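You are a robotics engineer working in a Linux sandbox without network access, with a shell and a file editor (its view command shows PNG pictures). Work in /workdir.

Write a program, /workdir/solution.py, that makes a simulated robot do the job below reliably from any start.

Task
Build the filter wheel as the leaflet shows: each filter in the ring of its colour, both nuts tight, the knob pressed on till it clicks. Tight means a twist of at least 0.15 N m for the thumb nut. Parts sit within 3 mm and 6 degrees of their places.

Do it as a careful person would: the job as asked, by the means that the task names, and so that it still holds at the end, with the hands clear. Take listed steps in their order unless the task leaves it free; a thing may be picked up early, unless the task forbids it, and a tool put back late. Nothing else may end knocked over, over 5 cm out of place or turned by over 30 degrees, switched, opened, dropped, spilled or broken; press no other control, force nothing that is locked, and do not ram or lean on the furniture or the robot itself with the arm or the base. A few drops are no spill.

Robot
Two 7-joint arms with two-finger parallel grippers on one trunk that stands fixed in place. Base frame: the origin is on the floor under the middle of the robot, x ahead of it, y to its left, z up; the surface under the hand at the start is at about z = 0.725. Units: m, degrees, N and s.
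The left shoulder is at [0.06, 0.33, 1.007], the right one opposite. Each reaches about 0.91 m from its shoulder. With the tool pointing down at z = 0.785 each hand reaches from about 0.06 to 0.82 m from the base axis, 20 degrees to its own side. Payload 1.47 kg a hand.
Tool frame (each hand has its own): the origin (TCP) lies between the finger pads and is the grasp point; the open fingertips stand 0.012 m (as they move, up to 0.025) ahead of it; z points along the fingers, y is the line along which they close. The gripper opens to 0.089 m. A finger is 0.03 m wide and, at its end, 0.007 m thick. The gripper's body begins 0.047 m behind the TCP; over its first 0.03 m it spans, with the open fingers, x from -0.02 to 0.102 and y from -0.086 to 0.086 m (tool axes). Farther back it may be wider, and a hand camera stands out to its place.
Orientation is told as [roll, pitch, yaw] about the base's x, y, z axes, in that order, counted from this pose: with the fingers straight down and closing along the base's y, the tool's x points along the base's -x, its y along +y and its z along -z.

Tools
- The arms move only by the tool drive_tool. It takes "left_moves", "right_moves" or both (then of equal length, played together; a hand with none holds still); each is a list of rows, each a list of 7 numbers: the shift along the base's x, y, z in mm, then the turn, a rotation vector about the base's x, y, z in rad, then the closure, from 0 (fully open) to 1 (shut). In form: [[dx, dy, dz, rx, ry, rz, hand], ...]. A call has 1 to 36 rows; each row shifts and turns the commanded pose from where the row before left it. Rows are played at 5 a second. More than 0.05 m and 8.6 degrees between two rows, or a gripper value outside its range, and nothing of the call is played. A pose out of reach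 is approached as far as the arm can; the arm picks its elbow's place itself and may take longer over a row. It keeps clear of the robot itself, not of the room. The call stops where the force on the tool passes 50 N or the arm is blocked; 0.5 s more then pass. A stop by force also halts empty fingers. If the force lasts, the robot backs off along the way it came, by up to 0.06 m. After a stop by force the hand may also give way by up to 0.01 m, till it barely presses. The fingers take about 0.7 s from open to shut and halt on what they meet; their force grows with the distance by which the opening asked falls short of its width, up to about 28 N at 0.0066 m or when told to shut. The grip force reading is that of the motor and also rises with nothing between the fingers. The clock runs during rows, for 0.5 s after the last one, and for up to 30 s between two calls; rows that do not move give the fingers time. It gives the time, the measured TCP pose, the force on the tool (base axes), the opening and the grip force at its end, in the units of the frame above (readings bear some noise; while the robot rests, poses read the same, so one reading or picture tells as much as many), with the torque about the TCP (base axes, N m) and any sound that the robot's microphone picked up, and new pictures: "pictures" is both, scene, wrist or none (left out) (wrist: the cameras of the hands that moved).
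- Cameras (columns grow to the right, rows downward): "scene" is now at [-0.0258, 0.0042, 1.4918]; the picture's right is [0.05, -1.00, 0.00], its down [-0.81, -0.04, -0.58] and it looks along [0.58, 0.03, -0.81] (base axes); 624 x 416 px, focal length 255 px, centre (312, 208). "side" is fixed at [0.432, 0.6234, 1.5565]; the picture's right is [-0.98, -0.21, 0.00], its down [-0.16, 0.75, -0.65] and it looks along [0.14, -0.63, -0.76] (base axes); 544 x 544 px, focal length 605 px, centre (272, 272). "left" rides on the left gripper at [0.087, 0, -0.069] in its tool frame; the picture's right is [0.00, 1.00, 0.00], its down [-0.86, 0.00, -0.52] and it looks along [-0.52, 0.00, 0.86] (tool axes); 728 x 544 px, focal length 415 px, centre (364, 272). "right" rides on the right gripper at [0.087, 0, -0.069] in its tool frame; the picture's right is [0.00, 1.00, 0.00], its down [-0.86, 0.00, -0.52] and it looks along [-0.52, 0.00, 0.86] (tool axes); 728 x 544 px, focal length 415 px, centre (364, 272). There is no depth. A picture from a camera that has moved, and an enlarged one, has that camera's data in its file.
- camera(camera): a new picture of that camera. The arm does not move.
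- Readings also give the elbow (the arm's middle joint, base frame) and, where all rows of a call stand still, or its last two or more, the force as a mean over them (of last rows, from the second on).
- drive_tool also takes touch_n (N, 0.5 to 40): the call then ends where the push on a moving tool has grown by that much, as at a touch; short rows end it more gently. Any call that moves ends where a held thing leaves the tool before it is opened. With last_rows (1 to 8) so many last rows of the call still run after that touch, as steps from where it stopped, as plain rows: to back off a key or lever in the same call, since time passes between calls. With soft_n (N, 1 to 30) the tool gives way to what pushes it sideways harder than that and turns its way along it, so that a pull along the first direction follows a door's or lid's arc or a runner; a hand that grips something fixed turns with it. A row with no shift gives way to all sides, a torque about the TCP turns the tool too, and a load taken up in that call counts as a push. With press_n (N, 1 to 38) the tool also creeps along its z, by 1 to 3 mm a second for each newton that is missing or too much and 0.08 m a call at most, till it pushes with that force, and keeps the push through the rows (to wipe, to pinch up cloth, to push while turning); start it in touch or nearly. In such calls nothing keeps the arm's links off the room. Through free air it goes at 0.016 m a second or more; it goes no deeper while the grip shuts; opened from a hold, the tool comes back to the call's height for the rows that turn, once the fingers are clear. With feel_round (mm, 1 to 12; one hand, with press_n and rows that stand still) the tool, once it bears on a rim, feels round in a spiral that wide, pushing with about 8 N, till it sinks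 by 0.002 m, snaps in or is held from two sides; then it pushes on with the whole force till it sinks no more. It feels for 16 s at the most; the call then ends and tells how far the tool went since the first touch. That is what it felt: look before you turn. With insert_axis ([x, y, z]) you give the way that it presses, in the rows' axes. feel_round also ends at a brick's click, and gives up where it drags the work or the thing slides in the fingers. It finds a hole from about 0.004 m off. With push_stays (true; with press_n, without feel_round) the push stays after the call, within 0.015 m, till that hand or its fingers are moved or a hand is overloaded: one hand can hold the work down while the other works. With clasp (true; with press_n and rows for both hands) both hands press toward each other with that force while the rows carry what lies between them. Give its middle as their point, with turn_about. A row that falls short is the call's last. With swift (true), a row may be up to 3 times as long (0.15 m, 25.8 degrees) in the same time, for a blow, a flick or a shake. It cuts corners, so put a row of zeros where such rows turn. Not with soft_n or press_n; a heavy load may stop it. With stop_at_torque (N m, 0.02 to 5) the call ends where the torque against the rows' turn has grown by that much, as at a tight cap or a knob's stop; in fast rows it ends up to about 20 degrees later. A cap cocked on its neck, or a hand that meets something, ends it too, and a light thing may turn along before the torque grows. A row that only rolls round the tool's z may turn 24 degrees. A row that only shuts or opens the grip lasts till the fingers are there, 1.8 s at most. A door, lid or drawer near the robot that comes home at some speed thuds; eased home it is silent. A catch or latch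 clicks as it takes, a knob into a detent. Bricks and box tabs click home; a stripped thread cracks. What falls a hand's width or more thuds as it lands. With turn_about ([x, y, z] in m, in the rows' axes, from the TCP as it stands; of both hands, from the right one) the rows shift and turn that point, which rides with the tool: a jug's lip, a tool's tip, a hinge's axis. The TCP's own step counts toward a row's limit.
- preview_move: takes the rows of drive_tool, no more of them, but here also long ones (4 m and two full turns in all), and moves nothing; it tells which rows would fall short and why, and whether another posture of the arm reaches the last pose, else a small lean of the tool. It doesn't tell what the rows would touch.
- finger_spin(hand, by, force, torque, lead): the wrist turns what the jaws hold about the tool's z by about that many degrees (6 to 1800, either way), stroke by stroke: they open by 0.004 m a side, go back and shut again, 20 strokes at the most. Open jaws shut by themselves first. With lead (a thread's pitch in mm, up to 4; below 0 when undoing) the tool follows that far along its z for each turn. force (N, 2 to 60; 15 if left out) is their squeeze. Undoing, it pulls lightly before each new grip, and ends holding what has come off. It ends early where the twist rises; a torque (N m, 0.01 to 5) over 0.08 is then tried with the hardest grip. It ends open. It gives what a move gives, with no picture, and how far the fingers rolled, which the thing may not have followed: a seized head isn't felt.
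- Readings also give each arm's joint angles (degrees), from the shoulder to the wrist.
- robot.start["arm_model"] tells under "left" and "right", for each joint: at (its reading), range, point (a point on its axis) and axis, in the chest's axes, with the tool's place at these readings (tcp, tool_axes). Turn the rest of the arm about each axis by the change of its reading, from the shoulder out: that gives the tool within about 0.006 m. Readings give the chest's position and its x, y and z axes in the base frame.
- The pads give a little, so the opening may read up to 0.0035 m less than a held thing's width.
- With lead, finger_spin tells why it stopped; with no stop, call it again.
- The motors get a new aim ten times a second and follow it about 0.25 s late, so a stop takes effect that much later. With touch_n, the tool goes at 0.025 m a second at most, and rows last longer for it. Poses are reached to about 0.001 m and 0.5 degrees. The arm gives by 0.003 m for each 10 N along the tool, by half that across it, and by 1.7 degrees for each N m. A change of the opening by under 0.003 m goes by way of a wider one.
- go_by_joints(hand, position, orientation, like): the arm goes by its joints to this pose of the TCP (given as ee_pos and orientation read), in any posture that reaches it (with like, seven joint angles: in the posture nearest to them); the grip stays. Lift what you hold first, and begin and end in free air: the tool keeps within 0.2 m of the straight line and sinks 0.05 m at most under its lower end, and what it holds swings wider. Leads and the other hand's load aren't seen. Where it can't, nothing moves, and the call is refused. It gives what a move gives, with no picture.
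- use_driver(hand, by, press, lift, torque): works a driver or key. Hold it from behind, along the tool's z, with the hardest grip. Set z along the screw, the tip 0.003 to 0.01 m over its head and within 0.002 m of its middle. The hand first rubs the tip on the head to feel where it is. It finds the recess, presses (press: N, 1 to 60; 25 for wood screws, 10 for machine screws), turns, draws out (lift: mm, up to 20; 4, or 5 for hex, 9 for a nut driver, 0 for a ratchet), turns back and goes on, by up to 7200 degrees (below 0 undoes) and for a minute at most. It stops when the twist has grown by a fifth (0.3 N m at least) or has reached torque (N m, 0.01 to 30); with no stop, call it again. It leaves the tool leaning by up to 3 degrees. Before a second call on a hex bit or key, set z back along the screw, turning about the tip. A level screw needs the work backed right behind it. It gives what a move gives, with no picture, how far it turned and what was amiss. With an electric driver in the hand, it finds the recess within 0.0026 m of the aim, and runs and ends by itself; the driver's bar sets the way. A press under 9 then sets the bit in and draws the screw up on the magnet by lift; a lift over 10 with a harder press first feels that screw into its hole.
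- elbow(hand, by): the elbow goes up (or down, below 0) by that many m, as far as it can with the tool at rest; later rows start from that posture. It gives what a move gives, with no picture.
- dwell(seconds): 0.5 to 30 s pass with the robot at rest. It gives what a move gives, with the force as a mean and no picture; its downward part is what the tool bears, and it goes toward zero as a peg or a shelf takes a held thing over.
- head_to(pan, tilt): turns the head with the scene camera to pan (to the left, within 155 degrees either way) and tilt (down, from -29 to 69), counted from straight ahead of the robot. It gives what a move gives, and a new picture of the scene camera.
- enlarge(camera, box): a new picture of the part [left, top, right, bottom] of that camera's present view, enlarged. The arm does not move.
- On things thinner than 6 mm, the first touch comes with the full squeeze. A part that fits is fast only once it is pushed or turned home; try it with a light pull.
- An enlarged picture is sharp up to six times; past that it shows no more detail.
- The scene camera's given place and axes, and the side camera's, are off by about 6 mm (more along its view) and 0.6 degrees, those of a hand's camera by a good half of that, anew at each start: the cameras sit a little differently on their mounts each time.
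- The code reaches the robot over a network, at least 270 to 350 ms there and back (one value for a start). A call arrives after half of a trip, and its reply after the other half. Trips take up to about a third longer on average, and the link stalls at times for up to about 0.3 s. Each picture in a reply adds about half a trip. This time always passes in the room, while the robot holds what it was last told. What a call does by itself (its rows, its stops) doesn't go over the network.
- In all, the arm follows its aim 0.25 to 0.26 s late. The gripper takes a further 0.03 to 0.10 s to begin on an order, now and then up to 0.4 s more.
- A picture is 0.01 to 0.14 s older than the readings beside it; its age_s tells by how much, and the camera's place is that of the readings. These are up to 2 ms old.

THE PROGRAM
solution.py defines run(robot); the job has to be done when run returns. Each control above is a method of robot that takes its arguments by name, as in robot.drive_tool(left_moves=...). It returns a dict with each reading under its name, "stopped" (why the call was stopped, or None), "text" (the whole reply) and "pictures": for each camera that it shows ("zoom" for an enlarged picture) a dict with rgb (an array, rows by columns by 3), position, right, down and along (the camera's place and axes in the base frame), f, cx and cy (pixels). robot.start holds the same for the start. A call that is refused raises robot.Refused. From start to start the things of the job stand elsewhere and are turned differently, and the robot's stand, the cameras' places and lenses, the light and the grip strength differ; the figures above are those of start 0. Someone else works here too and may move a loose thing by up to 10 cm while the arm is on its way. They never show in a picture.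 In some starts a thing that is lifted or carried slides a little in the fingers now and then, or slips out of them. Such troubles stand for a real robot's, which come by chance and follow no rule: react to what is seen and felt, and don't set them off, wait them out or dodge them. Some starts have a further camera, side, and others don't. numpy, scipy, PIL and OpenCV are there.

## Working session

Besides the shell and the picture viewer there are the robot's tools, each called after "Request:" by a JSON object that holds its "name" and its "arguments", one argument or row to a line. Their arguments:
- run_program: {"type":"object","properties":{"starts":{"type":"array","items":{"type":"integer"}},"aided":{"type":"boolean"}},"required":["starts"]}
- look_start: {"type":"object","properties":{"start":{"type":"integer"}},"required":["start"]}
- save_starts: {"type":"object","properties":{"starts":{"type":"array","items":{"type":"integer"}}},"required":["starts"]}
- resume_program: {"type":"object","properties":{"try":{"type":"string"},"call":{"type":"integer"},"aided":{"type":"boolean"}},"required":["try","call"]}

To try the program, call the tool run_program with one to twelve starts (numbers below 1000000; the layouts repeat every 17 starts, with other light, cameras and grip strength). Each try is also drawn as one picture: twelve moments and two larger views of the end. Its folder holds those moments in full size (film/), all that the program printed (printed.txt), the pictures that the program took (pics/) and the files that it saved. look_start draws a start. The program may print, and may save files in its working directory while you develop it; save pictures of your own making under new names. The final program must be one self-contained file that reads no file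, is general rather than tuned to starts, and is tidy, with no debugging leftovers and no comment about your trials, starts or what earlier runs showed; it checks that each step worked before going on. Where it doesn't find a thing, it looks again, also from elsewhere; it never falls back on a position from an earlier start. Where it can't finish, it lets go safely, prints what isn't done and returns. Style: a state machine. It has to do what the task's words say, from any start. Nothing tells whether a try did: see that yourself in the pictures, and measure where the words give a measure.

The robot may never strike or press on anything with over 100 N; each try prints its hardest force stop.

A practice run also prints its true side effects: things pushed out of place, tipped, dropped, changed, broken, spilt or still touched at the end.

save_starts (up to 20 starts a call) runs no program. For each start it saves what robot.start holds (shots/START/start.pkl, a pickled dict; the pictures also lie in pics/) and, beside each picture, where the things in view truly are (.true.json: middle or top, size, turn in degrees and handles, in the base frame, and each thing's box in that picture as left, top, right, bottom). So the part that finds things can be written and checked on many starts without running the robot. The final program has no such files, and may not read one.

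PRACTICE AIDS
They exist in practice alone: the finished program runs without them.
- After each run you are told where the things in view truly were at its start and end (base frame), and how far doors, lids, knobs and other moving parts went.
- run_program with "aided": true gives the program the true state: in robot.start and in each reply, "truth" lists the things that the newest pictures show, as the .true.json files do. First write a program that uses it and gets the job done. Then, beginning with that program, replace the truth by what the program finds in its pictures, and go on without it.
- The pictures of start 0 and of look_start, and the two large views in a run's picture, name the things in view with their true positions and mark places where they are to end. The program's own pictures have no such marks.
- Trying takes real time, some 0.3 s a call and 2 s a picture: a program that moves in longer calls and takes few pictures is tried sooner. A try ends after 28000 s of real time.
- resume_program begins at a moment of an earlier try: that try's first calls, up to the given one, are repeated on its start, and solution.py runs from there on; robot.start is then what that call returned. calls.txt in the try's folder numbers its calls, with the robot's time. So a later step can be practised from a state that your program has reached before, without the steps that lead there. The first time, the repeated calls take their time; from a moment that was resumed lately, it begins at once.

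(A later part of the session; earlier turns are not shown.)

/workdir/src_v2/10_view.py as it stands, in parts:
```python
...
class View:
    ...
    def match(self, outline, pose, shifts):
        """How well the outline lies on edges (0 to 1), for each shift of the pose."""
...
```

```bash
cd /workdir; grep -n -E "head disc|SQUARE|TROUBLE|RECOVER|STOP|found|staged|survey|heard|inspect" runs/024_*/log.txt | cut -c1-230
```

```text
runs/024_start14/log.txt:6:survey: missing [] least 0.62
runs/024_start14/log.txt:11:TROUBLE grip: the spacer bush does not show between the fingers
runs/024_start14/log.txt:12:RECOVER at [0.63, 0.21, 0.75] 24.9 [0.1, -0.9, 0.0] 103.8
runs/024_start14/log.txt:13:survey: missing [] least 0.62
runs/024_start14/log.txt:15:  inspect 1 left [0.63, 0.21]
runs/024_start14/log.txt:17:  found [634.68, 207.85, 724.77] lean 0.0 0.81
runs/024_start14/log.txt:34:TROUBLE insert: the blue filter has slid in the fingers
runs/024_start14/log.txt:35:RECOVER at [0.64, 0.03, 0.8] 23.9 [0.0, -1.6, -0.4] 215.7
runs/024_start14/log.txt:36: staged 7.94 [0.02, 0.14, 2.94] [20.0, 35.5, 5.4, 103.0, -4.9, 41.6, 3.2]
runs/024_start14/log.txt:67:TROUBLE approach: the purple filter is not where it was
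runs/024_start14/log.txt:68:RECOVER at [0.75, -0.09, 0.79] 37.5 [0.4, -0.6, 0.3] 319.1
runs/024_start14/log.txt:69:  head disc 1.5 0.81 0.98
runs/024_start14/log.txt:70:survey: missing [] least 0.62
runs/024_start14/log.txt:72:  inspect 2 right [0.75, -0.09]
runs/024_start14/log.txt:74:  inspect 3 right [0.69, -0.17]
runs/024_start14/log.txt:76:  found [687.76, -165.54, 725.71] lean 0.0 0.74
runs/024_start14/log.txt:84:== orange filter left 3.97 tilt 25.0 ('staged at', [0.5, 0.07, 0.725], 'lean', 0, 'hand', 25) 416.7
runs/024_start14/log.txt:88: staged 4.86 [-0.7, 0.3, -0.14] [-0.2, 25.6, 26.5, 140.4, -2.6, -5.8, -25.6]
runs/024_start14/log.txt:114:== yellow filter left 4.08 tilt 25.0 ('staged at', [0.5, 0.07, 0.725], 'lean', 0, 'hand', 25) 520.2
runs/024_start14/log.txt:118: staged 5.97 [-0.7, 0.88, 0.97] [-0.7, 25.2, 27.6, 140.3, 0.8, -5.2, -28.6]
runs/024_start14/log.txt:127:SQUARE disc left -2.24 1.16
runs/024_start14/log.txt:143:   [315 finger_spin] STOP the twist at the wrist rose to the torque asked for
runs/024_start14/log.txt:149:   [325 drive_tool] STOP stopped in row 13 (left hand): the held thing left the tool; the commanded pose is now the measured one
runs/024_start14/log.txt:150:TROUBLE insert: the left arm was stopped: stopped in row 13 (left hand): the held thing left the tool; the commanded pose is now the measured one
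runs/024_start14/log.txt:151:RECOVER at [0.61, 0.02, 0.84] 0.0 [-0.6, -0.8, -0.6] 800.1
runs/024_start14/log.txt:152:  head disc 0.0 0.17 0.62
runs/024_start14/log.txt:153:survey: missing [] least 0.62
runs/024_start14/log.txt:155:  inspect 4 left [0.61, 0.02]
runs/024_start14/log.txt:158:  inspect 5 left [0.55, 0.14]
runs/024_start14/log.txt:160:  found [546.73, 142.05, 725.12] lean 0.0 0.72
runs/024_start14/log.txt:161:== right thumb nut left 3.52 tilt 0.0 ('staged at', [0.58, -0.09, 0.725], 'lean', 0, 'hand', 0) 867.3
runs/024_start14/log.txt:164: staged 5.41 [0.5, 0.13, 0.41] [29.6, 53.2, 13.4, 74.2, -13.4, 53.9, -19.7]
runs/024_start14/log.txt:173:   [376 finger_spin] STOP the twist at the wrist rose to the torque asked for
runs/024_start14/log.txt:180:   [388 drive_tool] {'heard': 'snap'}
runs/024_start15/log.txt:6:survey: missing [] least 0.62
runs/024_start15/log.txt:64:TROUBLE verify: the orange filter does not seem to sit in its place
runs/024_start15/log.txt:65:RECOVER at [0.58, 0.06, 0.82] 28.4 [-0.4, 0.8, 0.2] 252.5
runs/024_start15/log.txt:66:  head disc 1.5 2.08 0.98
runs/024_start15/log.txt:67:survey: missing [('filter', 'orange')] least 0.64
runs/024_start15/log.txt:69:  inspect 1 left [0.58, 0.06]
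runs/024_start15/log.txt:71:  found [582.9, 64.32, 750.2] lean 0.0 0.66
runs/024_start15/log.txt:112:   [231 finger_spin] STOP the twist at the wrist rose to the torque asked for
runs/024_start15/log.txt:123:   [251 finger_spin] STOP the twist at the wrist rose to the torque asked for
runs/024_start15/log.txt:131:   [267 drive_tool] {'heard': 'snap'}
runs/024_start16/log.txt:6:survey: missing [] least 0.62
runs/024_start16/log.txt:12:TROUBLE insert: the spacer bush has slid in the fingers
runs/024_start16/log.txt:13:RECOVER at [0.63, 0.12, 0.84] 23.4 [0.6, 0.1, -0.9] 108.2
runs/024_start16/log.txt:14: staged 7.21 [0.35, 0.36, 2.21] [30.3, 16.5, -11.9, 137.2, 6.8, 26.9, -12.0]
runs/024_start16/log.txt:93:SQUARE disc left -1.58 1.16
runs/024_start16/log.txt:102:== left thumb nut right 3.04 tilt 0.0 ('staged at', [0.5, 0.17, 0.725], 'lean', 0, 'hand', 0) 382.9
runs/024_start16/log.txt:106: staged 5.2 [-1.92, -0.06, 0.2] [44.3, 53.6, 6.8, 73.1, -7.0, 53.1, 12.4]
runs/024_start16/log.txt:115:   [246 finger_spin] STOP the twist at the wrist rose to the torque asked for
runs/024_start16/log.txt:128:   [271 finger_spin] STOP the twist at the wrist rose to the torque asked for
runs/024_start16/log.txt:136:   [286 drive_tool] {'heard': 'snap'}
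runs/024_start17/log.txt:7:survey: missing [] least 0.49
runs/024_start17/log.txt:98:SQUARE disc left 1.49 1.16
runs/024_start17/log.txt:116:   [257 finger_spin] STOP the twist at the wrist rose to the torque asked for
runs/024_start17/log.txt:127:   [277 finger_spin] STOP the twist at the wrist rose to the torque asked for
runs/024_start17/log.txt:130:== knob right 3.65 tilt 15.0 ('staged at', [0.44, 0.02, 0.724], 'lean', 0, 'hand', 15) 788.8
runs/024_start17/log.txt:134: staged 1.54 [0.38, 0.05, -3.46] [36.4, 23.8, 4.6, 132.2, -20.0, 9.6, 24.8]
runs/024_start17/log.txt:139:   [303 drive_tool] {'heard': 'snap'}
runs/024_start18/log.txt:6:survey: missing [] least 0.58
runs/024_start18/log.txt:11:   [58 drive_tool] STOP stopped in row 8 (left hand): the held thing left the tool; the commanded pose is now the measured one
runs/024_start18/log.txt:12:TROUBLE insert: the left arm was stopped: stopped in row 8 (left hand): the held thing left the tool; the commanded pose is now the measured one
runs/024_start18/log.txt:13:RECOVER at [0.61, 0.01, 0.84] 0.0 [-1.3, -2.2, -0.2] 106.9
runs/024_start18/log.txt:14:survey: missing [] least 0.58
runs/024_start18/log.txt:16:  inspect 1 left [0.61, 0.01]
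runs/024_start18/log.txt:19:  inspect 2 left [0.65, 0.1]
runs/024_start18/log.txt:21:  found [648.51, 103.65, 725.27] lean 0.0 0.82
runs/024_start18/log.txt:78:TROUBLE approach: the white filter is not where it was
runs/024_start18/log.txt:79:RECOVER at [0.68, -0.16, 0.79] 37.5 [0.9, -0.3, -0.3] 345.6
runs/024_start18/log.txt:80:  head disc 0.0 -0.39 0.98
runs/024_start18/log.txt:81:survey: missing [] least 0.56
runs/024_start18/log.txt:83:  inspect 3 right [0.68, -0.16]
runs/024_start18/log.txt:85:  found [687.47, -221.51, 725.49] lean 0.0 0.67
runs/024_start18/log.txt:109:SQUARE disc right -5.93 1.16
runs/024_start18/log.txt:126:   [272 finger_spin] STOP the twist at the wrist rose to the torque asked for
runs/024_start18/log.txt:136:   [288 finger_spin] STOP the twist at the wrist rose to the torque asked for
runs/024_start18/log.txt:144:   [305 drive_tool] {'heard': 'snap'}
runs/024_start20/log.txt:6:survey: missing [] least 0.57
runs/024_start20/log.txt:91:SQUARE disc left 2.04 1.16
runs/024_start20/log.txt:107:   [222 finger_spin] STOP the twist at the wrist rose to the torque asked for
runs/024_start20/log.txt:118:   [241 finger_spin] STOP the twist at the wrist rose to the torque asked for
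runs/024_start20/log.txt:125:   [254 drive_tool] {'heard': 'snap'}
runs/024_start21/log.txt:6:survey: missing [] least 0.52
runs/024_start21/log.txt:91:SQUARE disc left -1.93 1.16
runs/024_start21/log.txt:107:   [217 finger_spin] STOP the twist at the wrist rose to the torque asked for
runs/024_start21/log.txt:117:   [234 finger_spin] STOP the twist at the wrist rose to the torque asked for
runs/024_start21/log.txt:120:== knob right 3.17 tilt 0.0 ('staged at', [0.44, 0.17, 0.725], 'lean', 0, 'hand', 0) 698.2
runs/024_start21/log.txt:122:TROUBLE approach: the knob is not where it was
runs/024_start21/log.txt:123:RECOVER at [0.68, -0.22, 0.79] 46.3 [-0.1, -1.5, 0.4] 711.8
runs/024_start21/log.txt:124:  head disc 0.0 -0.25 0.67
runs/024_start21/log.txt:125:survey: missing [] least 0.54
runs/024_start21/log.txt:127:  inspect 1 right [0.68, -0.22]
runs/024_start21/log.txt:130:  found [681.3, -222.87, 724.58] lean 0.0 0.73
runs/024_start21/log.txt:131:== knob right 3.18 tilt 0.0 ('staged at', [0.44, 0.17, 0.725], 'lean', 0, 'hand', 0) 745.0
runs/024_start21/log.txt:133: staged 4.4 [-0.04, 0.9, -0.6] [32.6, 49.1, 26.4, 86.3, -26.2, 50.4, 17.8]
runs/024_start21/log.txt:139:   [282 drive_tool] {'heard': 'snap'}
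runs/024_start24/log.txt:6:survey: missing [] least 0.63
runs/024_start24/log.txt:115:   [243 finger_spin] STOP the twist at the wrist rose to the torque asked for
runs/024_start24/log.txt:118:== right thumb nut right 3.47 tilt 10.0 ('staged at', [0.53, -0.09, 0.725], 'lean', 0, 'hand', 10) 596.1
runs/024_start24/log.txt:122: staged 4.15 [0.38, 1.23, -0.85] [27.6, 25.9, -0.6, 125.5, 5.5, 18.4, -13.2]
runs/024_start24/log.txt:130:   [275 finger_spin] STOP the twist at the wrist rose to the torque asked for
runs/024_start24/log.txt:138:   [292 drive_tool] {'heard': 'snap'}
```

```bash
cd /workdir; sed -n 1,75p runs/024_start14/log.txt | cut -c1-200
```

```text
  unfold left [12.0, -57.6, -31.9, 138.4, -26.7, 94.1, -86.8]
left [-0.98, -0.58, -3.91] [0.18, 0.13, -0.04] [634.74, 70.11, 737.15] 0.02 0.67
  unfold right [11.1, -57.4, -31.6, 138.6, -26.2, 93.9, -87.3]
right [-1.22, -0.13, -1.43] [-0.14, 0.21, 0.15] [635.68, 70.42, 736.81] 0.04 0.69
head [-2.09, -8.42, -0.47] [-0.74, -0.1, -0.36]
survey: missing [] least 0.62
== spacer bush left 0.45 tilt 0.0  77.6
  unfold left [108.3, 48.2, -160.6, 139.4, 14.2, 87.4, 102.4]
 seen [-0.91, -0.01] 0.77
 grip 24.9 [4.89, -0.55, 0.27] 0.21
TROUBLE grip: the spacer bush does not show between the fingers
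RECOVER at [0.63, 0.21, 0.75] 24.9 [0.1, -0.9, 0.0] 103.8
survey: missing [] least 0.62
  unfold left [-14.7, -47.6, -17.8, 139.5, -13.0, 87.0, -62.2]
  inspect 1 left [0.63, 0.21]
  lump [633.11, 206.57, 735.48] 373 [634.68, 207.85, 724.77] axis [0.0, 0.02, 1.0] 0.81
  found [634.68, 207.85, 724.77] lean 0.0 0.81
== spacer bush left 0.45 tilt 0.0  138.4
 grip 25.0 [-0.01, -0.05, -0.75] 0.27
 insert 0 slid [-0.05, -0.01, -0.0] 0.57
   off [-1.19, -0.28, 72.74] short -0.16 [-0.4, -0.4, 0.5]
 verify [0.66, 0.18] 0.0 0.58
== filter disc left 0.04 tilt 0.0  167.6
 seen [-1.62, -0.1] 0.7
 grip 28.1 [-0.75, 0.01, 0.36] 0.64
 insert 0 slid [0.0, 0.01, 0.0] 0.64
   off [-0.71, 0.01, 59.76] short 0.16 [-0.7, 0.5, 0.6]
 verify [0.33, 0.22] 0.18 0.68
== blue filter right 0.41 tilt 0.0  190.6
  unfold right [-54.7, -45.6, 8.7, 140.2, 6.2, 85.2, -127.3]
 seen [-0.74, -0.62] 0.7
 grip 23.9 [1.07, 0.21, -1.01] 0.65
 insert 0 slid [2.82, 1.08, -0.0] 0.47
TROUBLE insert: the blue filter has slid in the fingers
RECOVER at [0.64, 0.03, 0.8] 23.9 [0.0, -1.6, -0.4] 215.7
 staged 7.94 [0.02, 0.14, 2.94] [20.0, 35.5, 5.4, 103.0, -4.9, 41.6, 3.2]
== blue filter left 0.4 tilt 0.0  226.8
  unfold left [11.5, -57.0, -32.0, 138.3, -26.3, 94.1, 52.1]
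 seen [0.01, 1.03] 0.75
 grip 24.0 [-0.94, -0.09, -0.3] 0.66
 insert 0 slid [0.09, 0.06, 0.0] 0.5
  disc [0.55, -0.11] 0.07 0.25 0.6
   off [-0.64, 0.87, 14.37] short 2.27 [0.4, 0.8, 0.6]
  disc [0.09, 0.14] 0.87 0.45 0.71
 verify [-0.04, 1.17] 0.0 0.49
== green filter left 0.46 tilt 0.0  255.7
 seen [-1.68, -0.29] 0.69
 grip 23.4 [-0.38, -0.1, -0.69] 0.65
 insert 0 slid [-0.35, 0.12, -0.0] 0.6
  disc [0.01, 0.31] 0.79 0.24 0.68
   off [-1.38, -0.28, 12.9] short -1.2 [-0.2, 0.2, -0.2]
  disc [0.5, 0.32] -0.14 0.43 0.64
 verify [0.3, 0.06] 0.0 0.63
== teal filter left 1.17 tilt 0.0  277.6
 seen [-2.02, -0.34] 0.7
 grip 24.1 [-0.85, -0.31, 0.52] 0.64
 insert 0 slid [0.73, -0.1, -0.0] 0.61
  disc [0.74, -0.44] 1.22 0.14 0.3
   off [-0.81, -0.33, 13.62] short 3.32 [-0.5, 0.3, 0.2]
 insert 1 slid [0.69, -0.08, -0.0] 0.61
  disc [-0.19, 0.28] 0.89 0.11 0.43
   off [0.9, -1.4, 10.32] short -0.68 [0.4, 0.2, 0.4]
  disc [-0.22, 0.34] 0.81 0.62 0.59
 verify [-0.77, 0.33] 0.0 0.61
== purple filter right 1.3 tilt 6.0  302.9
  unfold right [-13.9, -47.9, -18.5, 139.5, -13.6, 87.0, 15.9]
TROUBLE approach: the purple filter is not where it was
RECOVER at [0.75, -0.09, 0.79] 37.5 [0.4, -0.6, 0.3] 319.1
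  head disc 1.5 0.81 0.98
survey: missing [] least 0.62
  unfold right [-10.7, -49.1, -20.1, 139.8, -15.0, 87.7, -12.6]
  inspect 2 right [0.75, -0.09]
  lump [687.16, -163.98, 738.48] 369 [688.14, -165.37, 725.83] axis [-0.02, -0.02, 1.0] 0.75
  inspect 3 right [0.69, -0.17]
  lump [687.14, -166.37, 738.48] 385 [687.76, -165.54, 725.71] axis [0.01, -0.02, 1.0] 0.74
```

```bash
cd /workdir; cat > w/stats.py <<'E'
import sys,glob,re,collections,numpy as np
S=collections.defaultdict(list)
for pat in sys.argv[1:]:
  for f in sorted(glob.glob(pat+'/log.txt')):
    kind=None
    for l in open(f):
        if l.startswith('=='):
            w=l.split(); kind=[k for k in ('bush','disc','filter','bar','nut','knob') if k in w[1:4]][0]
            if kind=='filter': kind=w[1]
        m=re.match(r' (seen|grip|insert|verify) .* ([\d.]+)$',l)
        if m: S[(m[1],kind)].append((float(m[2]),f.split('/')[1]))
for k in sorted(S):
    v=sorted(S[k]); print(k,len(v),'med',v[len(v)//2][0],v[:3])
E
python3 w/stats.py 'runs/022_*' 'runs/024_*'; ls runs/024_start14/pics | sed -n 20,34p; cat src/10_view.py src/20_find.py
```

```text
('grip', 'bar') 16 med 0.7 [(0.5, '022_start9'), (0.59, '024_start18'), (0.66, '024_start16')]
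('grip', 'blue') 18 med 0.64 [(0.57, '024_start15'), (0.59, '024_start24'), (0.61, '022_start9')]
('grip', 'bush') 20 med 0.64 [(0.21, '024_start14'), (0.27, '024_start14'), (0.52, '024_start16')]
('grip', 'disc') 19 med 0.62 [(0.59, '022_start11'), (0.61, '022_start2'), (0.62, '022_start10')]
('grip', 'green') 16 med 0.64 [(0.6, '022_start10'), (0.6, '024_start16'), (0.61, '024_start15')]
('grip', 'knob') 20 med 0.53 [(0.41, '024_start21'), (0.42, '022_start11'), (0.43, '022_start2')]
('grip', 'nut') 38 med 0.67 [(0.57, '024_start24'), (0.58, '022_start6'), (0.6, '022_start6')]
('grip', 'orange') 19 med 0.64 [(0.61, '022_start2'), (0.61, '024_start20'), (0.62, '024_start18')]
('grip', 'purple') 16 med 0.63 [(0.57, '022_start2'), (0.57, '022_start9'), (0.61, '022_start11')]
('grip', 'red') 16 med 0.64 [(0.62, '022_start10'), (0.62, '022_start12'), (0.62, '024_start15')]
('grip', 'teal') 17 med 0.63 [(0.55, '024_start24'), (0.58, '022_start9'), (0.58, '024_start15')]
('grip', 'white') 17 med 0.55 [(0.53, '024_start24'), (0.54, '022_start11'), (0.54, '022_start5')]
('grip', 'yellow') 17 med 0.64 [(0.62, '024_start15'), (0.62, '024_start24'), (0.63, '022_start11')]
('insert', 'bar') 19 med 0.64 [(0.48, '022_start2'), (0.5, '022_start9'), (0.58, '024_start16')]
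('insert', 'blue') 22 med 0.47 [(0.38, '022_start11'), (0.42, '022_start11'), (0.43, '022_start12')]
('insert', 'bush') 18 med 0.58 [(0.49, '022_start2'), (0.5, '024_start15'), (0.5, '024_start18')]
('insert', 'disc') 24 med 0.62 [(0.45, '022_start6'), (0.45, '022_start6'), (0.49, '022_start6')]
('insert', 'green') 26 med 0.57 [(0.51, '022_start5'), (0.54, '022_start11'), (0.55, '022_start9')]
('insert', 'knob') 18 med 0.45 [(0.35, '022_start12'), (0.35, '024_start20'), (0.36, '024_start14')]
('insert', 'nut') 38 med 0.61 [(0.54, '024_start24'), (0.56, '022_start11'), (0.56, '022_start6')]
('insert', 'orange') 17 med 0.57 [(0.4, '022_start2'), (0.43, '022_start12'), (0.43, '024_start15')]
('insert', 'purple') 19 med 0.59 [(0.55, '024_start20'), (0.56, '024_start15'), (0.57, '022_start9')]
('insert', 'red') 16 med 0.61 [(0.56, '022_start2'), (0.58, '022_start12'), (0.58, '022_start6')]
('insert', 'teal') 20 med 0.57 [(0.54, '024_start15'), (0.54, '024_start24'), (0.55, '022_start5')]
('insert', 'white') 17 med 0.55 [(0.5, '022_start2'), (0.51, '024_start17'), (0.53, '022_start12')]
('insert', 'yellow') 19 med 0.59 [(0.56, '022_start5'), (0.56, '022_start9'), (0.57, '024_start21')]
('seen', 'bar') 16 med 0.77 [(0.72, '022_start10'), (0.72, '024_start20'), (0.72, '024_start24')]
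('seen', 'blue') 16 med 0.74 [(0.69, '022_start6'), (0.7, '024_start14'), (0.71, '024_start21')]
('seen', 'bush') 16 med 0.83 [(0.72, '024_start18'), (0.77, '024_start14'), (0.78, '024_start17')]
('seen', 'disc') 15 med 0.73 [(0.7, '024_start14'), (0.7, '024_start17'), (0.71, '022_start5')]
('seen', 'green') 16 med 0.73 [(0.69, '024_start14'), (0.7, '022_start6'), (0.7, '024_start15')]
('seen', 'knob') 18 med 0.69 [(0.62, '022_start11'), (0.63, '024_start21'), (0.65, '022_start6')]
('seen', 'nut') 36 med 0.73 [(0.67, '024_start14'), (0.68, '022_start9'), (0.69, '022_start10')]
('seen', 'orange') 19 med 0.73 [(0.68, '022_start6'), (0.69, '022_start12'), (0.69, '022_start5')]
('seen', 'purple') 15 med 0.73 [(0.63, '022_start10'), (0.66, '024_start16'), (0.68, '022_start6')]
('seen', 'red') 16 med 0.75 [(0.72, '022_start6'), (0.73, '022_start12'), (0.73, '024_start14')]
('seen', 'teal') 16 med 0.71 [(0.67, '024_start16'), (0.68, '024_start18'), (0.69, '022_start2')]
('seen', 'white') 16 med 0.67 [(0.53, '024_start17'), (0.61, '022_start2'), (0.61, '024_start15')]
('seen', 'yellow') 17 med 0.74 [(0.7, '024_start14'), (0.71, '022_start10'), (0.72, '022_start5')]
('verify', 'bar') 16 med 0.53 [(0.48, '024_start21'), (0.5, '022_start9'), (0.5, '024_start17')]
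('verify', 'blue') 17 med 0.49 [(0.33, '022_start9'), (0.36, '024_start16'), (0.38, '022_start11')]
('verify', 'bush') 16 med 0.59 [(0.56, '024_start20'), (0.57, '022_start5'), (0.58, '024_start14')]
('verify', 'disc') 16 med 0.68 [(0.62, '022_start2'), (0.62, '024_start15'), (0.62, '024_start16')]
('verify', 'green') 16 med 0.63 [(0.58, '022_start10'), (0.58, '022_start6'), (0.61, '022_start2')]
('verify', 'knob') 16 med 0.61 [(0.54, '024_start14'), (0.54, '024_start17'), (0.55, '022_start2')]
('verify', 'nut') 32 med 0.75 [(0.66, '022_start10'), (0.68, '024_start18'), (0.68, '024_start21')]
('verify', 'orange') 16 med 0.64 [(0.34, '024_start15'), (0.36, '022_start2'), (0.41, '024_start18')]
('verify', 'purple') 16 med 0.61 [(0.54, '022_start12'), (0.56, '022_start2'), (0.58, '022_start5')]
('verify', 'red') 16 med 0.6 [(0.58, '022_start6'), (0.58, '024_start15'), (0.59, '022_start2')]
('verify', 'teal') 16 med 0.61 [(0.55, '024_start16'), (0.56, '022_start10'), (0.58, '022_start6')]
('verify', 'white') 16 med 0.64 [(0.6, '022_start9'), (0.61, '024_start20'), (0.61, '024_start24')]
('verify', 'yellow') 16 med 0.71 [(0.68, '022_start12'), (0.68, '024_start21'), (0.69, '024_start18')]
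009_zoom.png
010_zoom.json
010_zoom.png
015_left.json
015_left.png
018_left.json
018_left.png
020_left.json
020_left.png
023_left.json
023_left.png
025_left.json
025_left.png
028_left.json
028_left.png
# ----------------------------------------------------------------------------------- pictures

class View:
    """A picture with its camera. The mount is the correction to the camera's reported pose."""

    def __init__(self, picture, mount=None):
        self.rgb = picture["rgb"]
        self.image = cv2.GaussianBlur(self.rgb.astype(np.float32), (0, 0), 0.8)
        self.focal = picture["f"]
        self.centre = np.array([picture["cx"], picture["cy"]]) - 0.5
        u, _, vt = np.linalg.svd(np.array([picture[k] for k in ("right", "down", "along")]).T)
        self.reported = frame(picture["position"])
        self.reported[:3, :3] = u @ vt
        self.clear = np.ones(self.rgb.shape[:2], np.float32)
        self.clear[:3] = self.clear[-3:] = self.clear[:, :3] = self.clear[:, -3:] = 0
        self.pose = self.reported
        self._grain = None
        if mount is not None:
            self.remount(mount)

    def remount(self, mount):
        self.pose = self.reported @ nudge(mount)

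    @property
    def eye(self):
        return self.pose[:3, 3]

    def project(self, points):
        local = (np.asarray(points) - self.eye) @ self.pose[:3, :3]
        return self.centre + self.focal * local[..., :2] / np.maximum(local[..., 2:], 1e-3)

    def scale(self, points):
        """Pixels per metre at these points."""
        return self.focal / np.maximum((np.asarray(points) - self.eye) @ self.pose[:3, 2], 1e-3)

    def sample(self, layer, pixels):
        grid = np.asarray(pixels, np.float32).reshape(-1, pixels.shape[-2], 2)
        values = cv2.remap(layer, grid, None, cv2.INTER_LINEAR)
        return values.reshape(pixels.shape[:-1] + layer.shape[2:])

    def shows(self, points):
        return self.sample(self.clear, self.project(points)) > 0.99

    def block(self, corners):
        """Leaves out the part of the picture that a convex body covers."""
        pixels = np.clip(self.project(corners), -1e4, 1e4).astype(np.int32)
        cv2.fillConvexPoly(self.clear, cv2.convexHull(pixels), 0)

    def coarser(self, point, detail):
        """This view, shrunk if need be till a pixel spans about that much at the point."""
        zoom = 1 / (detail * self.scale(point))
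        if zoom > 0.8:
            return self
        view = copy.copy(self)
        view.image, view.clear = (cv2.resize(layer, None, fx=zoom, fy=zoom, interpolation=cv2.INTER_AREA)
                                  for layer in (self.image, self.clear))
        view.image = cv2.GaussianBlur(view.image, (0, 0), 0.7)
        view.focal, view.centre, view._grain = zoom * self.focal, zoom * (self.centre + 0.5) - 0.5, None
        return view

    def trace(self, outline, pose):
        """The outline's pixels, and its normals there."""
        pixels = self.project(carry(pose, outline[:, :3]))
        step = self.project(carry(pose, outline[:, :3] + 1e-4 * outline[:, 3:6])) - pixels
        step /= np.maximum(np.linalg.norm(step, axis=1, keepdims=True), 1e-9)
        return pixels, np.c_[step[:, 1], -step[:, 0]]

    @property
    def grain(self):
        """Per pixel, the doubled direction of its edge; its length nears 1 on a clear edge."""
        if self._grain is None:
            level = np.log(self.image + 25)
            dx, dy = cv2.Sobel(level, -1, 1, 0) / 8, cv2.Sobel(level, -1, 0, 1) / 8
            xx, yy, xy = (dx * dx).sum(2), (dy * dy).sum(2), (dx * dy).sum(2)
            length = np.sqrt(xx + yy) + 1e-6
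            weight = self.clear / (length * (length + 0.035))
            self._grain = np.dstack([(xx - yy) * weight, 2 * xy * weight]).astype(np.float32)
        return self._grain

    def match(self, outline, pose, shifts):
        """How well the outline lies on edges (0 to 1), for each shift of the pose."""
        pixels, normal = self.trace(outline, pose)
        middle = carry(pose, outline[:, :3].mean(0))
        moved = np.float32(pixels) + np.float32(self.project(middle + shifts) - self.project(middle))[:, None]
        doubled = np.c_[normal[:, 0] ** 2 - normal[:, 1] ** 2, 2 * normal[:, 0] * normal[:, 1]]
        curve = outline[:, 6].astype(int)
        weight = 1 / np.sqrt(np.bincount(curve)[curve])
        support = self.sample(self.grain, moved).reshape(len(shifts), -1)
        return support @ np.float32(doubled * weight[:, None] / weight.sum()).ravel()

    def edges(self, outline, pose, reach):
        """The strongest edge near each sample: its pixel, its normal, and metres per pixel there,
        which is zero where no edge was found."""
        pixels, normal = self.trace(outline, pose)
        scale = self.scale(carry(pose, outline[:, :3]))
        span = np.clip(reach * scale, 2.0, 60.0)
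        steps = np.linspace(-1, 1, 2 * int(1.5 * span.max()) + 3)
        across = normal[:, None]
        line = pixels[:, None] + (steps * span[:, None])[..., None] * across
        slope = 0
        for aside in (-1.5, 0, 1.5):
            beside = line + aside * across[..., ::-1] * [1, -1]
            slope += (self.sample(self.image, beside + 0.7 * across)
                      - self.sample(self.image, beside - 0.7 * across))
        slope = np.linalg.norm(slope, axis=2) / 3
        peak = np.clip(np.argmax(slope * (1 - 0.5 * steps ** 2), axis=1), 1, len(steps) - 2)
        before, top, after = (slope[np.arange(len(peak)), peak + k] for k in (-1, 0, 1))
        between = np.clip(0.5 * (before - after) / np.minimum(before - 2 * top + after, -1e-6), -1, 1)
        found = pixels + ((steps[peak] + between * (steps[1] - steps[0])) * span)[:, None] * normal
        good = (top >= np.maximum(before, after)) & (top > 3) & (self.sample(self.clear, found) > 0.99)
        return found, normal, good / scale


def refine(sights, start, reaches, slack=None):
    """Fits parameters to edges. A sight is (view, outline, place), where place(parameters) gives
    the outline's pose. Slack is how far each parameter is expected to stray from its start.
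    Gives the parameters and the share of the samples in view that lie on an edge."""
    start = np.asarray(start, float)
    values = start

    def errors(trial, seen):
        parts = []
        for (view, outline, place), (found, normal, weight) in zip(sights, seen):
            points = carry(place(trial), outline[:, :3])
            parts.append(((view.project(points) - found) * normal).sum(1) * weight / MM)
        if slack is not None:
            parts.append(0.1 * (trial - start) / slack)
        return np.concatenate(parts)

    for reach in reaches:
        seen = [view.edges(outline, place(values), reach) for view, outline, place in sights]
        values = least_squares(errors, values, args=(seen,), loss="cauchy", x_scale="jac",
                               f_scale=max(0.25 * reach / MM, 0.1), max_nfev=30).x
    found = np.concatenate([weight for _, _, weight in seen]) > 0
    close = abs(errors(values, seen)[:len(found)]) < 0.35
    in_view = sum(view.shows(carry(place(values), outline[:, :3])).sum()
                  for view, outline, place in sights)
    return values, (found & close).sum() / max(in_view, 20)


def shift_grid(first, second, half, step):
    """Shifts over a square that is spanned by two directions."""
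    ticks = np.arange(-half, half + step / 2, step)
    a, b = np.meshgrid(ticks, ticks)
    return a.reshape(-1, 1) * np.asarray(first) + b.reshape(-1, 1) * np.asarray(second)


def locate(view, kind, pose, half=8 * MM, turns=(0,), step=0.5 * MM):
    """Looks for a part near a pose, at that pose's height. Gives its pose and the match."""
    view = view.coarser(pose[:3, 3], step)
    outline = outline_for(kind, pose, view)
    shifts = shift_grid((1, 0, 0), (0, 1, 0), half, step)
    tries = [turned(pose, turn) for turn in turns]
    scores = np.array([view.match(outline, tried, shifts) for tried in tries])
    turn, shift = np.unravel_index(np.argmax(scores), scores.shape)
    return frame(shifts[shift]) @ tries[turn], scores[turn, shift]


def settle(view, kind, pose, reaches=(1.2 * MM, 0.6 * MM), outline=None, slack=None):
    """Refines the level place and the yaw of a part. Gives its pose and the share of edges found."""
    def place(v):
        return frame([v[0], v[1], 0]) @ turned(pose, np.degrees(v[2]))

    if outline is None:
        outline = outline_for(kind, pose, view)
    if slack is None:
        slack = [5 * MM, 5 * MM, 0.2 if kind in ("base", "disc", "bar") else 1e-4]
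    values, share = refine([(view, outline, place)], np.zeros(3), reaches, np.array(slack))
    return place(values), share


def stitch(tiles):
    """Joins enlarged pictures, all from one camera pose, into one evenly exposed picture."""
    focal = np.median([tile["f"] for tile in tiles])
    spans = np.array([[-t["cx"], -t["cy"], t["rgb"].shape[1] - t["cx"], t["rgb"].shape[0] - t["cy"]]
                      for t in tiles]) * [[focal / t["f"]] for t in tiles]
    corner = spans[:, :2].min(0)
    size = tuple(int(n) for n in spans[:, 2:].max(0) - corner)
    total, weight = 0, 0
    for tile, span in zip(tiles, spans):
        zoom = focal / tile["f"]
        warp = np.c_[zoom * np.eye(2), span[:2] - corner + (zoom - 1) / 2]
        inside = np.pad(np.ones(np.subtract(tile["rgb"].shape[:2], 2), np.uint8), 1)
        share = cv2.warpAffine(cv2.distanceTransform(inside, cv2.DIST_L1, 3), warp, size) ** 3
        layer = np.float32(cv2.warpAffine(tile["rgb"], warp, size))
        overlap = (share > 20) & (weight > 20)
        if overlap.any():
            layer *= np.median(total[overlap] / weight[overlap, None] / (layer[overlap] + 0.5), axis=0)
        total += layer * share[..., None]
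        weight += share
    rgb = (total / np.maximum(weight, 1e-6)[..., None])
    view = View({**tiles[0], "rgb": rgb, "f": focal, "cx": -corner[0], "cy": -corner[1]})
    view.clear *= weight > 20
    return view


# ------------------------------------------------------------------------------ finding parts

@dataclass
class Sighting:
    kind: str
    colour: str
    pose: np.ndarray
    match: float
    close_up: bool = False


def disk(radius):
    return cv2.getStructuringElement(cv2.MORPH_ELLIPSE, (2 * radius + 1, 2 * radius + 1))


class Chart:
    """A picture as a map of the bench at 1 mm a cell, with colours relative to the bare bench."""

    def __init__(self, view, bench, area=BENCH_AREA):
        self.view, self.bench = view, bench
        self.origin = np.array([area[0], area[2], bench + 9 * MM])
        rows, columns = np.mgrid[:round((area[1] - area[0]) / MM), :round((area[3] - area[2]) / MM)]
        self.points = self.point(rows, columns)
        pixels = view.project(self.points)
        self.valid = view.sample(view.clear, pixels) > 0.99
        image = view.sample(view.image, pixels) + 1
        level = np.log(cv2.GaussianBlur(image, (0, 0), 1) + 10)
        even = self.valid & (cv2.morphologyEx(level, cv2.MORPH_GRADIENT, disk(2)).max(2) < 0.07)
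        light = np.broadcast_to(np.median(image[even] if even.any() else image[0], axis=0), image.shape)
        for lowest, highest in ((0.5, 1.4), (0.62, 1.14)):
            _, saturation, value = self.hsv(image / light)
            self.bare = self.large_patches(even & (saturation < 0.12) & (value > lowest) & (value < highest))
            weight = np.float32(self.bare)[..., None] + np.float32(1e-4)
            mixed = weight * np.where(self.bare[..., None], image, light)
            light = self.smooth(mixed) / self.smooth(weight)[..., None]
        self.hue, self.saturation, self.value = self.hsv(image / light)
        self.mask = functools.cache(self.mask)

    @staticmethod
    def large_patches(mask):
        labels, _ = ndimage.label(cv2.morphologyEx(np.uint8(mask), cv2.MORPH_OPEN, disk(3)))
        sizes = np.bincount(labels.ravel())
        sizes[0] = 0
        return (sizes > 0.2 * sizes.max())[labels]

    @staticmethod
    def hsv(rgb):
        hsv = cv2.cvtColor(np.float32(rgb).reshape(1, -1, 3), cv2.COLOR_RGB2HSV)
        return np.moveaxis(hsv.reshape(np.shape(rgb)), -1, 0)

    @staticmethod
    def smooth(layer):
        small = cv2.resize(layer, None, fx=0.2, fy=0.2, interpolation=cv2.INTER_AREA)
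        return cv2.resize(cv2.GaussianBlur(small, (0, 0), 3.5), layer.shape[1::-1])

    def point(self, row, column):
        return self.origin + MM * np.stack([row, column, np.zeros_like(row)], axis=-1)

    def cell(self, points):
        cells = np.round((np.asarray(points) - self.origin)[..., :2] / MM).astype(int)
        return tuple(np.moveaxis(np.clip(cells, 0, np.subtract(self.valid.shape, 1)), -1, 0))

    def cast(self, points):
        """The cells that the camera sees behind these points in space."""
        rays = points - self.view.eye
        return self.cell(self.view.eye + rays * (self.origin[2] - self.view.eye[2]) / rays[..., 2:])

    def mask(self, colour):
        """Where the picture has this colour. White, which may lie in shade, is told by its contrast."""
        hue, saturation, value = self.hue, self.saturation, self.value
        if colour == "white":
            ground = cv2.morphologyEx(value, cv2.MORPH_OPEN, np.ones((27, 27)))
            return self.valid & (value > np.maximum(1.16 * ground, 0.55)) & (saturation < 0.15)
        if colour == "black":
            return self.valid & (value < 0.6) & (saturation < 0.2)
        if colour == "cream":
            return self.valid & (value > 1.1) & (saturation < 0.35)
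        width, least = {"red": (11, 0.25), "orange": (10, 0.3), "yellow": (14, 0.3)}.get(colour, (20, 0.18))
        return self.valid & (abs(wrap(hue - HUES[colour])) < width) & (saturation > least)

    def things(self):
        """Where the picture shows anything but the bench."""
        return cv2.erode(cv2.morphologyEx(np.uint8(~self.bare), cv2.MORPH_OPEN, disk(5)), disk(3)) > 0

    def patches(self, colour):
        """Where the picture has this colour, with the holes filled."""
        solid = cv2.morphologyEx(np.uint8(self.mask(colour)), cv2.MORPH_CLOSE, disk(2))
        borders, _ = cv2.findContours(solid, cv2.RETR_EXTERNAL, cv2.CHAIN_APPROX_NONE)
        return cv2.drawContours(solid, borders, -1, 1, -1)

    def spots(self, mask, smallest, largest):
        """The middles of a mask's round patches, with radii between the given ones in mm."""
        depth = cv2.GaussianBlur(cv2.distanceTransform(np.uint8(mask), cv2.DIST_L2, 5), (0, 0), 2)
        peaks = (depth == ndimage.maximum_filter(depth, 2 * smallest + 5)) & (depth > smallest) & (depth < largest)
        return list(self.point(*cv2.connectedComponentsWithStats(np.uint8(peaks))[3][1:].T[::-1]))

    def stands_free(self, point, radius):
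        """Whether bare bench shows round most of a thing."""
        around = self.cell(circle(point, radius + 14 * MM)[:, :3])
        return self.bare[around].sum() > 0.2 * max(self.valid[around].sum(), 15)

    def slab(self, mask, size, height):
        """The pose of the patch most like a slab of this size, up to half a turn, and its fill."""
        coarse = cv2.resize(np.float32(mask), None, fx=1 / 3, fy=1 / 3, interpolation=cv2.INTER_AREA)
        half = int(np.hypot(*size[:2]) / 6 / MM) + 6
        cells = np.stack(np.mgrid[-half:half + 1, -half:half + 1], axis=-1) * 3 * MM
        best = (-1, None)
        for yaw in range(0, 180, 3):
            beyond = (abs(cells @ frame(yaw=yaw)[:2, :2]) - np.array(size[:2]) / 2).max(-1)
            inside, around = beyond < 0, (beyond > 6 * MM) & (beyond < 15 * MM)
            kernel = np.float32(inside / inside.sum() - around / around.sum())
            fill = cv2.filter2D(coarse, -1, kernel, borderType=cv2.BORDER_CONSTANT)
            row, column = np.unravel_index(np.argmax(fill), fill.shape)
            if fill[row, column] > best[0]:
                best = (fill[row, column], frame(self.point(3 * row + 1, 3 * column + 1), yaw))
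        fill, pose = best
        pose[2, 3] = height
        return pose, fill


def locate_slab(view, kind, pose):
    turns = [half + fine for half in (0, 180) for fine in np.arange(-3, 3.1, 0.75)]
    return locate(view, kind, pose, 9 * MM, turns, 0.75 * MM)


def find_base(chart):
    """The base's pose by the chart, and at the distance that its size in the picture tells."""
    pose, fill = chart.slab(chart.mask("cream"), PLATE_SIZE, chart.bench + PLATE_SIZE[2])
    eye = chart.view.eye
    sized, match = max((locate_slab(chart.view, "base", frame(farther * (pose[:3, 3] - eye)) @ pose)
                        for farther in np.arange(-0.06, 0.061, 0.01)), key=lambda fit: fit[1])
    if fill < 0.45 or match < 0.2:
        raise Trouble("the base is not in sight")
    ray = sized[:3, 3] - eye
    return frame(eye + ray * (pose[2, 3] - eye[2]) / ray[2], yaw_of(sized)), sized


def find_bar(chart):
    pose, fill = chart.slab(chart.mask("blue"), BAR_SIZE, chart.bench)
    pose, match = locate_slab(chart.view, "bar", pose)
    if fill < 0.45 or match < 0.15:
        return []
    return [Sighting("bar", "blue", settle(chart.view, "bar", pose)[0], match)]


def paint_share(chart, kind, colour, pose):
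    """The share of a part's painted face in view that has the colour it should have."""
    if kind == "disc":
        face = DISC_OUTLINE[:, :3] + np.cross(UP, DISC_OUTLINE[:, 3:6]) * (RING_OUTER - RING_INNER) / 2
        colours = np.array(RING_ORDER)[DISC_OUTLINE[:, 6].astype(int)]
    else:
        face = (rectangle(BAR_SIZE[0] / 2 - 4 * MM, BAR_SIZE[1] / 2 - 4 * MM, BAR_SIZE[2]) if kind == "bar"
                else circle(SHAPES[kind].height * UP, 0.78 * SHAPES[kind].radius))[:, :3]
        colours = np.full(len(face), colour)
    cells = chart.cast(carry(pose, face))
    right = sum((chart.mask(c)[cells] & (colours == c)).sum() for c in set(colours))
    return right / max(chart.valid[cells].sum(), 0.3 * len(face))


def read_disc(chart, pose, half=10 * MM):
    """The disc near a pose, with its yaw as the colours of its rings tell it."""
    pose, _ = locate(chart.view, "disc", pose, half, np.arange(0, 45, 1.5), 1 * MM)
    pose = max((turned(pose, 45 * k) for k in range(len(RING_ORDER))),
               key=lambda tried: paint_share(chart, "disc", "black", tried))
    return Sighting("disc", "black", pose, paint_share(chart, "disc", "black", pose))


def find_disc(chart):
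    found = [read_disc(chart, frame([*spot[:2], chart.bench])) for spot in chart.spots(chart.things(), 35, 75)
             if chart.stands_free(spot, SHAPES["disc"].radius)]
    return [sighting for sighting in found if sighting.match > 0.45]


KINDS_BY_COLOUR = {"yellow": ("filter", "nut", "bush", "washer"), "green": ("filter", "wide nut"),
                   "black": ("knob",)}


def identify(chart, colour, point, half=11 * MM):
    """The small round part of this colour that stands upright near a point, if there is one."""
    foot = frame([*point[:2], chart.bench])
    options = [Sighting(kind, colour, *locate(chart.view, kind, foot, half))
               for kind in KINDS_BY_COLOUR.get(colour, ("filter",))]
    best = max(options, key=lambda option: option.match)
    if best.match < 0.4 or paint_share(chart, best.kind, colour, best.pose) < 0.5:
        return None
    if best.kind == "nut" and locate(chart.view, "nut", upended("nut", best.pose), 5 * MM)[1] > best.match:
        return None
    best.pose = settle(chart.view, best.kind, best.pose, (0.8 * MM,))[0]
    return best


def find_round_parts(chart, blocks):
    """The small round parts that stand on the bench beside these blocks, the best matches first."""
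    found = [identify(chart, colour, spot) for colour in RING_ORDER + ("black",)
             for spot in chart.spots(chart.patches(colour), 6, 21) if chart.stands_free(spot, 15 * MM)]
    kept = []
    for sighting in sorted(filter(None, found), key=lambda s: -s.match):
        if (all(gap(sighting.pose, other.pose) > 20 * MM for other in kept)
                and all(block.distance(sighting.pose[:3, 3]) > 3 * MM for block in blocks)):
            kept.append(sighting)
    return kept


def recognise(view, bench, expected):
    """The part that stands where one of this colour is expected, if there is one."""
    x, y = expected.pose[:2, 3]
    half = 0.13 if expected.kind in LARGE else 0.07
    chart = Chart(view, bench, (x - half, x + half, y - half, y + half))
    if expected.kind not in LARGE:
        seen = identify(chart, expected.colour, (x, y), 14 * MM)
        if seen:
            seen.pose = frame(seen.pose[:3, 3], yaw_of(expected.pose))
        return seen
    pose, match = locate(view, expected.kind, at_height(expected.pose, bench), 11 * MM, np.arange(-3, 3.1, 1))
    if match < 0.25 or paint_share(chart, expected.kind, expected.colour, pose) < 0.5:
        return None
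    return Sighting(expected.kind, expected.colour, settle(view, expected.kind, pose)[0], match)


def pinpoint(view, kind, pose, half=6 * MM, turns=(0,)):
    """Locates a part near a pose as finely as the picture allows. Gives its pose and the match."""
    pose, match = locate(view, kind, pose, half, turns)
    if kind in LARGE:
        return settle(view, kind, pose)[0], match
    pose, _ = locate(view, kind, pose, 0.9 * MM, step=0.15 * MM)
    return settle(view, kind, pose, (0.3 * MM,))[0], match


def calibrate_head(view, seen, base):
    """Fits the head camera's mount, given the base as that camera sees it and as it stands."""
    pixels, points = view.project(carry(seen, BASE_OUTLINE[::8, :3])), carry(base, BASE_OUTLINE[::8, :3])
    slack = np.array([5 * MM, 5 * MM, 15 * MM, 0.007, 0.007, 0.007])

    def place(mount):
        view.remount(mount)
        return base

    def errors(mount):
        place(mount)
        return np.r_[(view.project(points) - pixels).ravel() / 4, mount / slack]

    rough = least_squares(errors, np.zeros(6), x_scale=slack).x
    return refine([(view, BASE_OUTLINE, place)], rough, np.array([3, 2, 1.2, 1.2]) * MM, slack / 8)[0]


def calibrate_hand(views, base):
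    """Fits a hand camera's mount and the base's pose to pictures from several sides.
    Gives both, and the share of the base's edges that were found."""
    middle = np.median([locate(view, "base", base, 40 * MM, step=1.6 * MM)[0][:3, 3] for view in views], axis=0)

    def place(values, view=None):
        if view:
            view.remount(values[:6])
        return frame(middle + values[6:9], yaw_of(base) + np.degrees(values[9]))

    sights = [(view, BASE_OUTLINE, functools.partial(place, view=view)) for view in views]
    slack = np.array([4 * MM] * 3 + [0.01] * 3 + [10 * MM, 10 * MM, 1 * MM, 0.03])
    values, share = refine(sights, np.zeros(10), np.array([10, 6, 4, 3, 2, 1.5, 1, 0.7, 0.7]) * MM, slack)
    return values[:6], place(values), share
```

```bash
cd /workdir; ls runs/024_start14/pics | grep png | tr '\n' ' '; echo; grep -n "" runs/024_start14/calls.txt | sed -n 45,80p | tr '\n' ';'; cat w/mont.py
```

```text
000_left.png 000_right.png 000_scene.png 000_side.png 004_scene.png 005_zoom.png 006_zoom.png 007_zoom.png 008_zoom.png 009_zoom.png 010_zoom.png 015_left.png 018_left.png 020_left.png 023_left.png 025_left.png 028_left.png 035_right.png 038_right.png 040_right.png 043_right.png 045_right.png 048_right.png 051_scene.png 052_zoom.png 053_zoom.png 054_zoom.png 055_zoom.png 056_zoom.png 057_zoom.png 063_left.png 068_zoom.png 072_scene.png 073_zoom.png 074_zoom.png 075_zoom.png 076_zoom.png 077_zoom.png 078_zoom.png 083_left.png 086_left.png 088_left.png 094_zoom.png 097_zoom.png 101_left.png 104_left.png 108_left.png 111_left.png 116_left.png 122_right.png 127_zoom.png 129_zoom.png 142_left.png 146_zoom.png 149_zoom.png 154_left.png 156_left.png 161_zoom.png 163_zoom.png 169_left.png 171_left.png 176_zoom.png 179_zoom.png 183_zoom.png 187_left.png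 194_right.png 198_scene.png 199_zoom.png 200_zoom.png 201_zoom.png 202_zoom.png 203_zoom.png 204_zoom.png 208_right.png 211_right.png 213_right.png 216_right.png 218_right.png 220_right.png 226_zoom.png 228_zoom.png 234_right.png 240_left.png 244_zoom.png 252_left.png 256_zoom.png 258_zoom.png 262_left.png 265_left.png 269_zoom.png 271_zoom.png 276_left.png 282_right.png 286_zoom.png 288_zoom.png 292_right.png 299_left.png 303_zoom.png 311_left.png 315_zoom.png 317_zoom.png 321_left.png 327_left.png 330_left.png 333_left.png 337_left.png 339_left.png 343_left.png 345_left.png 349_zoom.png 351_zoom.png 363_left.png 365_left.png 369_zoom.png 373_scene.png 374_zoom.png 375_zoom.png 376_zoom.png 377_zoom.png 378_zoom.png 379_zoom.png 383_left.png 385_left.png 387_left.png 390_left.png 392_left.png 394_left.png 401_zoom.png 412_right.png 416_zoom.png 418_zoom.png 428_right.png 430_right.png 434_zoom.png 436_zoom.png 441_right.png 
45:45 81.5 s enlarge;46:46 82.0 s enlarge;47:47 90.2 s drive_tool;48:48 94.8 s go_by_joints;49:49 97.9 s drive_tool;50:50 98.2 s camera;51:51 101.2 s drive_tool;52:52 102.4 s drive_tool;53:53 103.8 s drive_tool;54:54 104.1 s enlarge;55:55 105.9 s drive_tool;56:56 111.1 s drive_tool;57:57 112.4 s head_to;58:58 112.9 s enlarge;59:59 113.3 s enlarge;60:60 113.8 s enlarge;61:61 114.3 s enlarge;62:62 114.8 s enlarge;63:63 115.2 s enlarge;64:64 122.4 s drive_tool;65:65 125.2 s go_by_joints;66:66 128.3 s drive_tool;67:67 128.6 s camera;68:68 133.4 s drive_tool;69:69 133.7 s camera;70:70 138.4 s drive_tool;71:71 138.8 s camera;72:72 151.4 s drive_tool;73:73 153.9 s drive_tool;74:74 155.1 s drive_tool;75:75 156.7 s drive_tool;76:76 157.1 s enlarge;77:77 160.2 s drive_tool;78:78 160.6 s enlarge;79:79 165.0 s drive_tool;80:80 166.4 s drive_tool;import sys
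from PIL import Image, ImageDraw
out=sys.argv[1]; cols=int(sys.argv[2]); sc=float(sys.argv[3]); fs=sys.argv[4:]
ims=[Image.open(f).convert('RGB') for f in fs]
w=int(max(i.width for i in ims)*sc); h=int(max(i.height for i in ims)*sc)
M=Image.new('RGB',(w*cols,h*((len(ims)+cols-1)//cols)))
for k,(f,i) in enumerate(zip(fs,ims)):
    i=i.resize((int(i.width*sc),int(i.height*sc)),Image.LANCZOS)
    ImageDraw.Draw(i).text((3,3),'/'.join(f.split('/')[-3:])[-48:],fill=(255,255,0))
    M.paste(i,((k%cols)*w,(k//cols)*h))
M.save(out)
```

```bash
cd /workdir; P=runs/024_start14/pics; python3 w/mont.py w/m.png 2 0.85 $P/063_left.png $P/068_zoom.png $P/094_zoom.png $P/097_zoom.png
```

```text
(no output)
```

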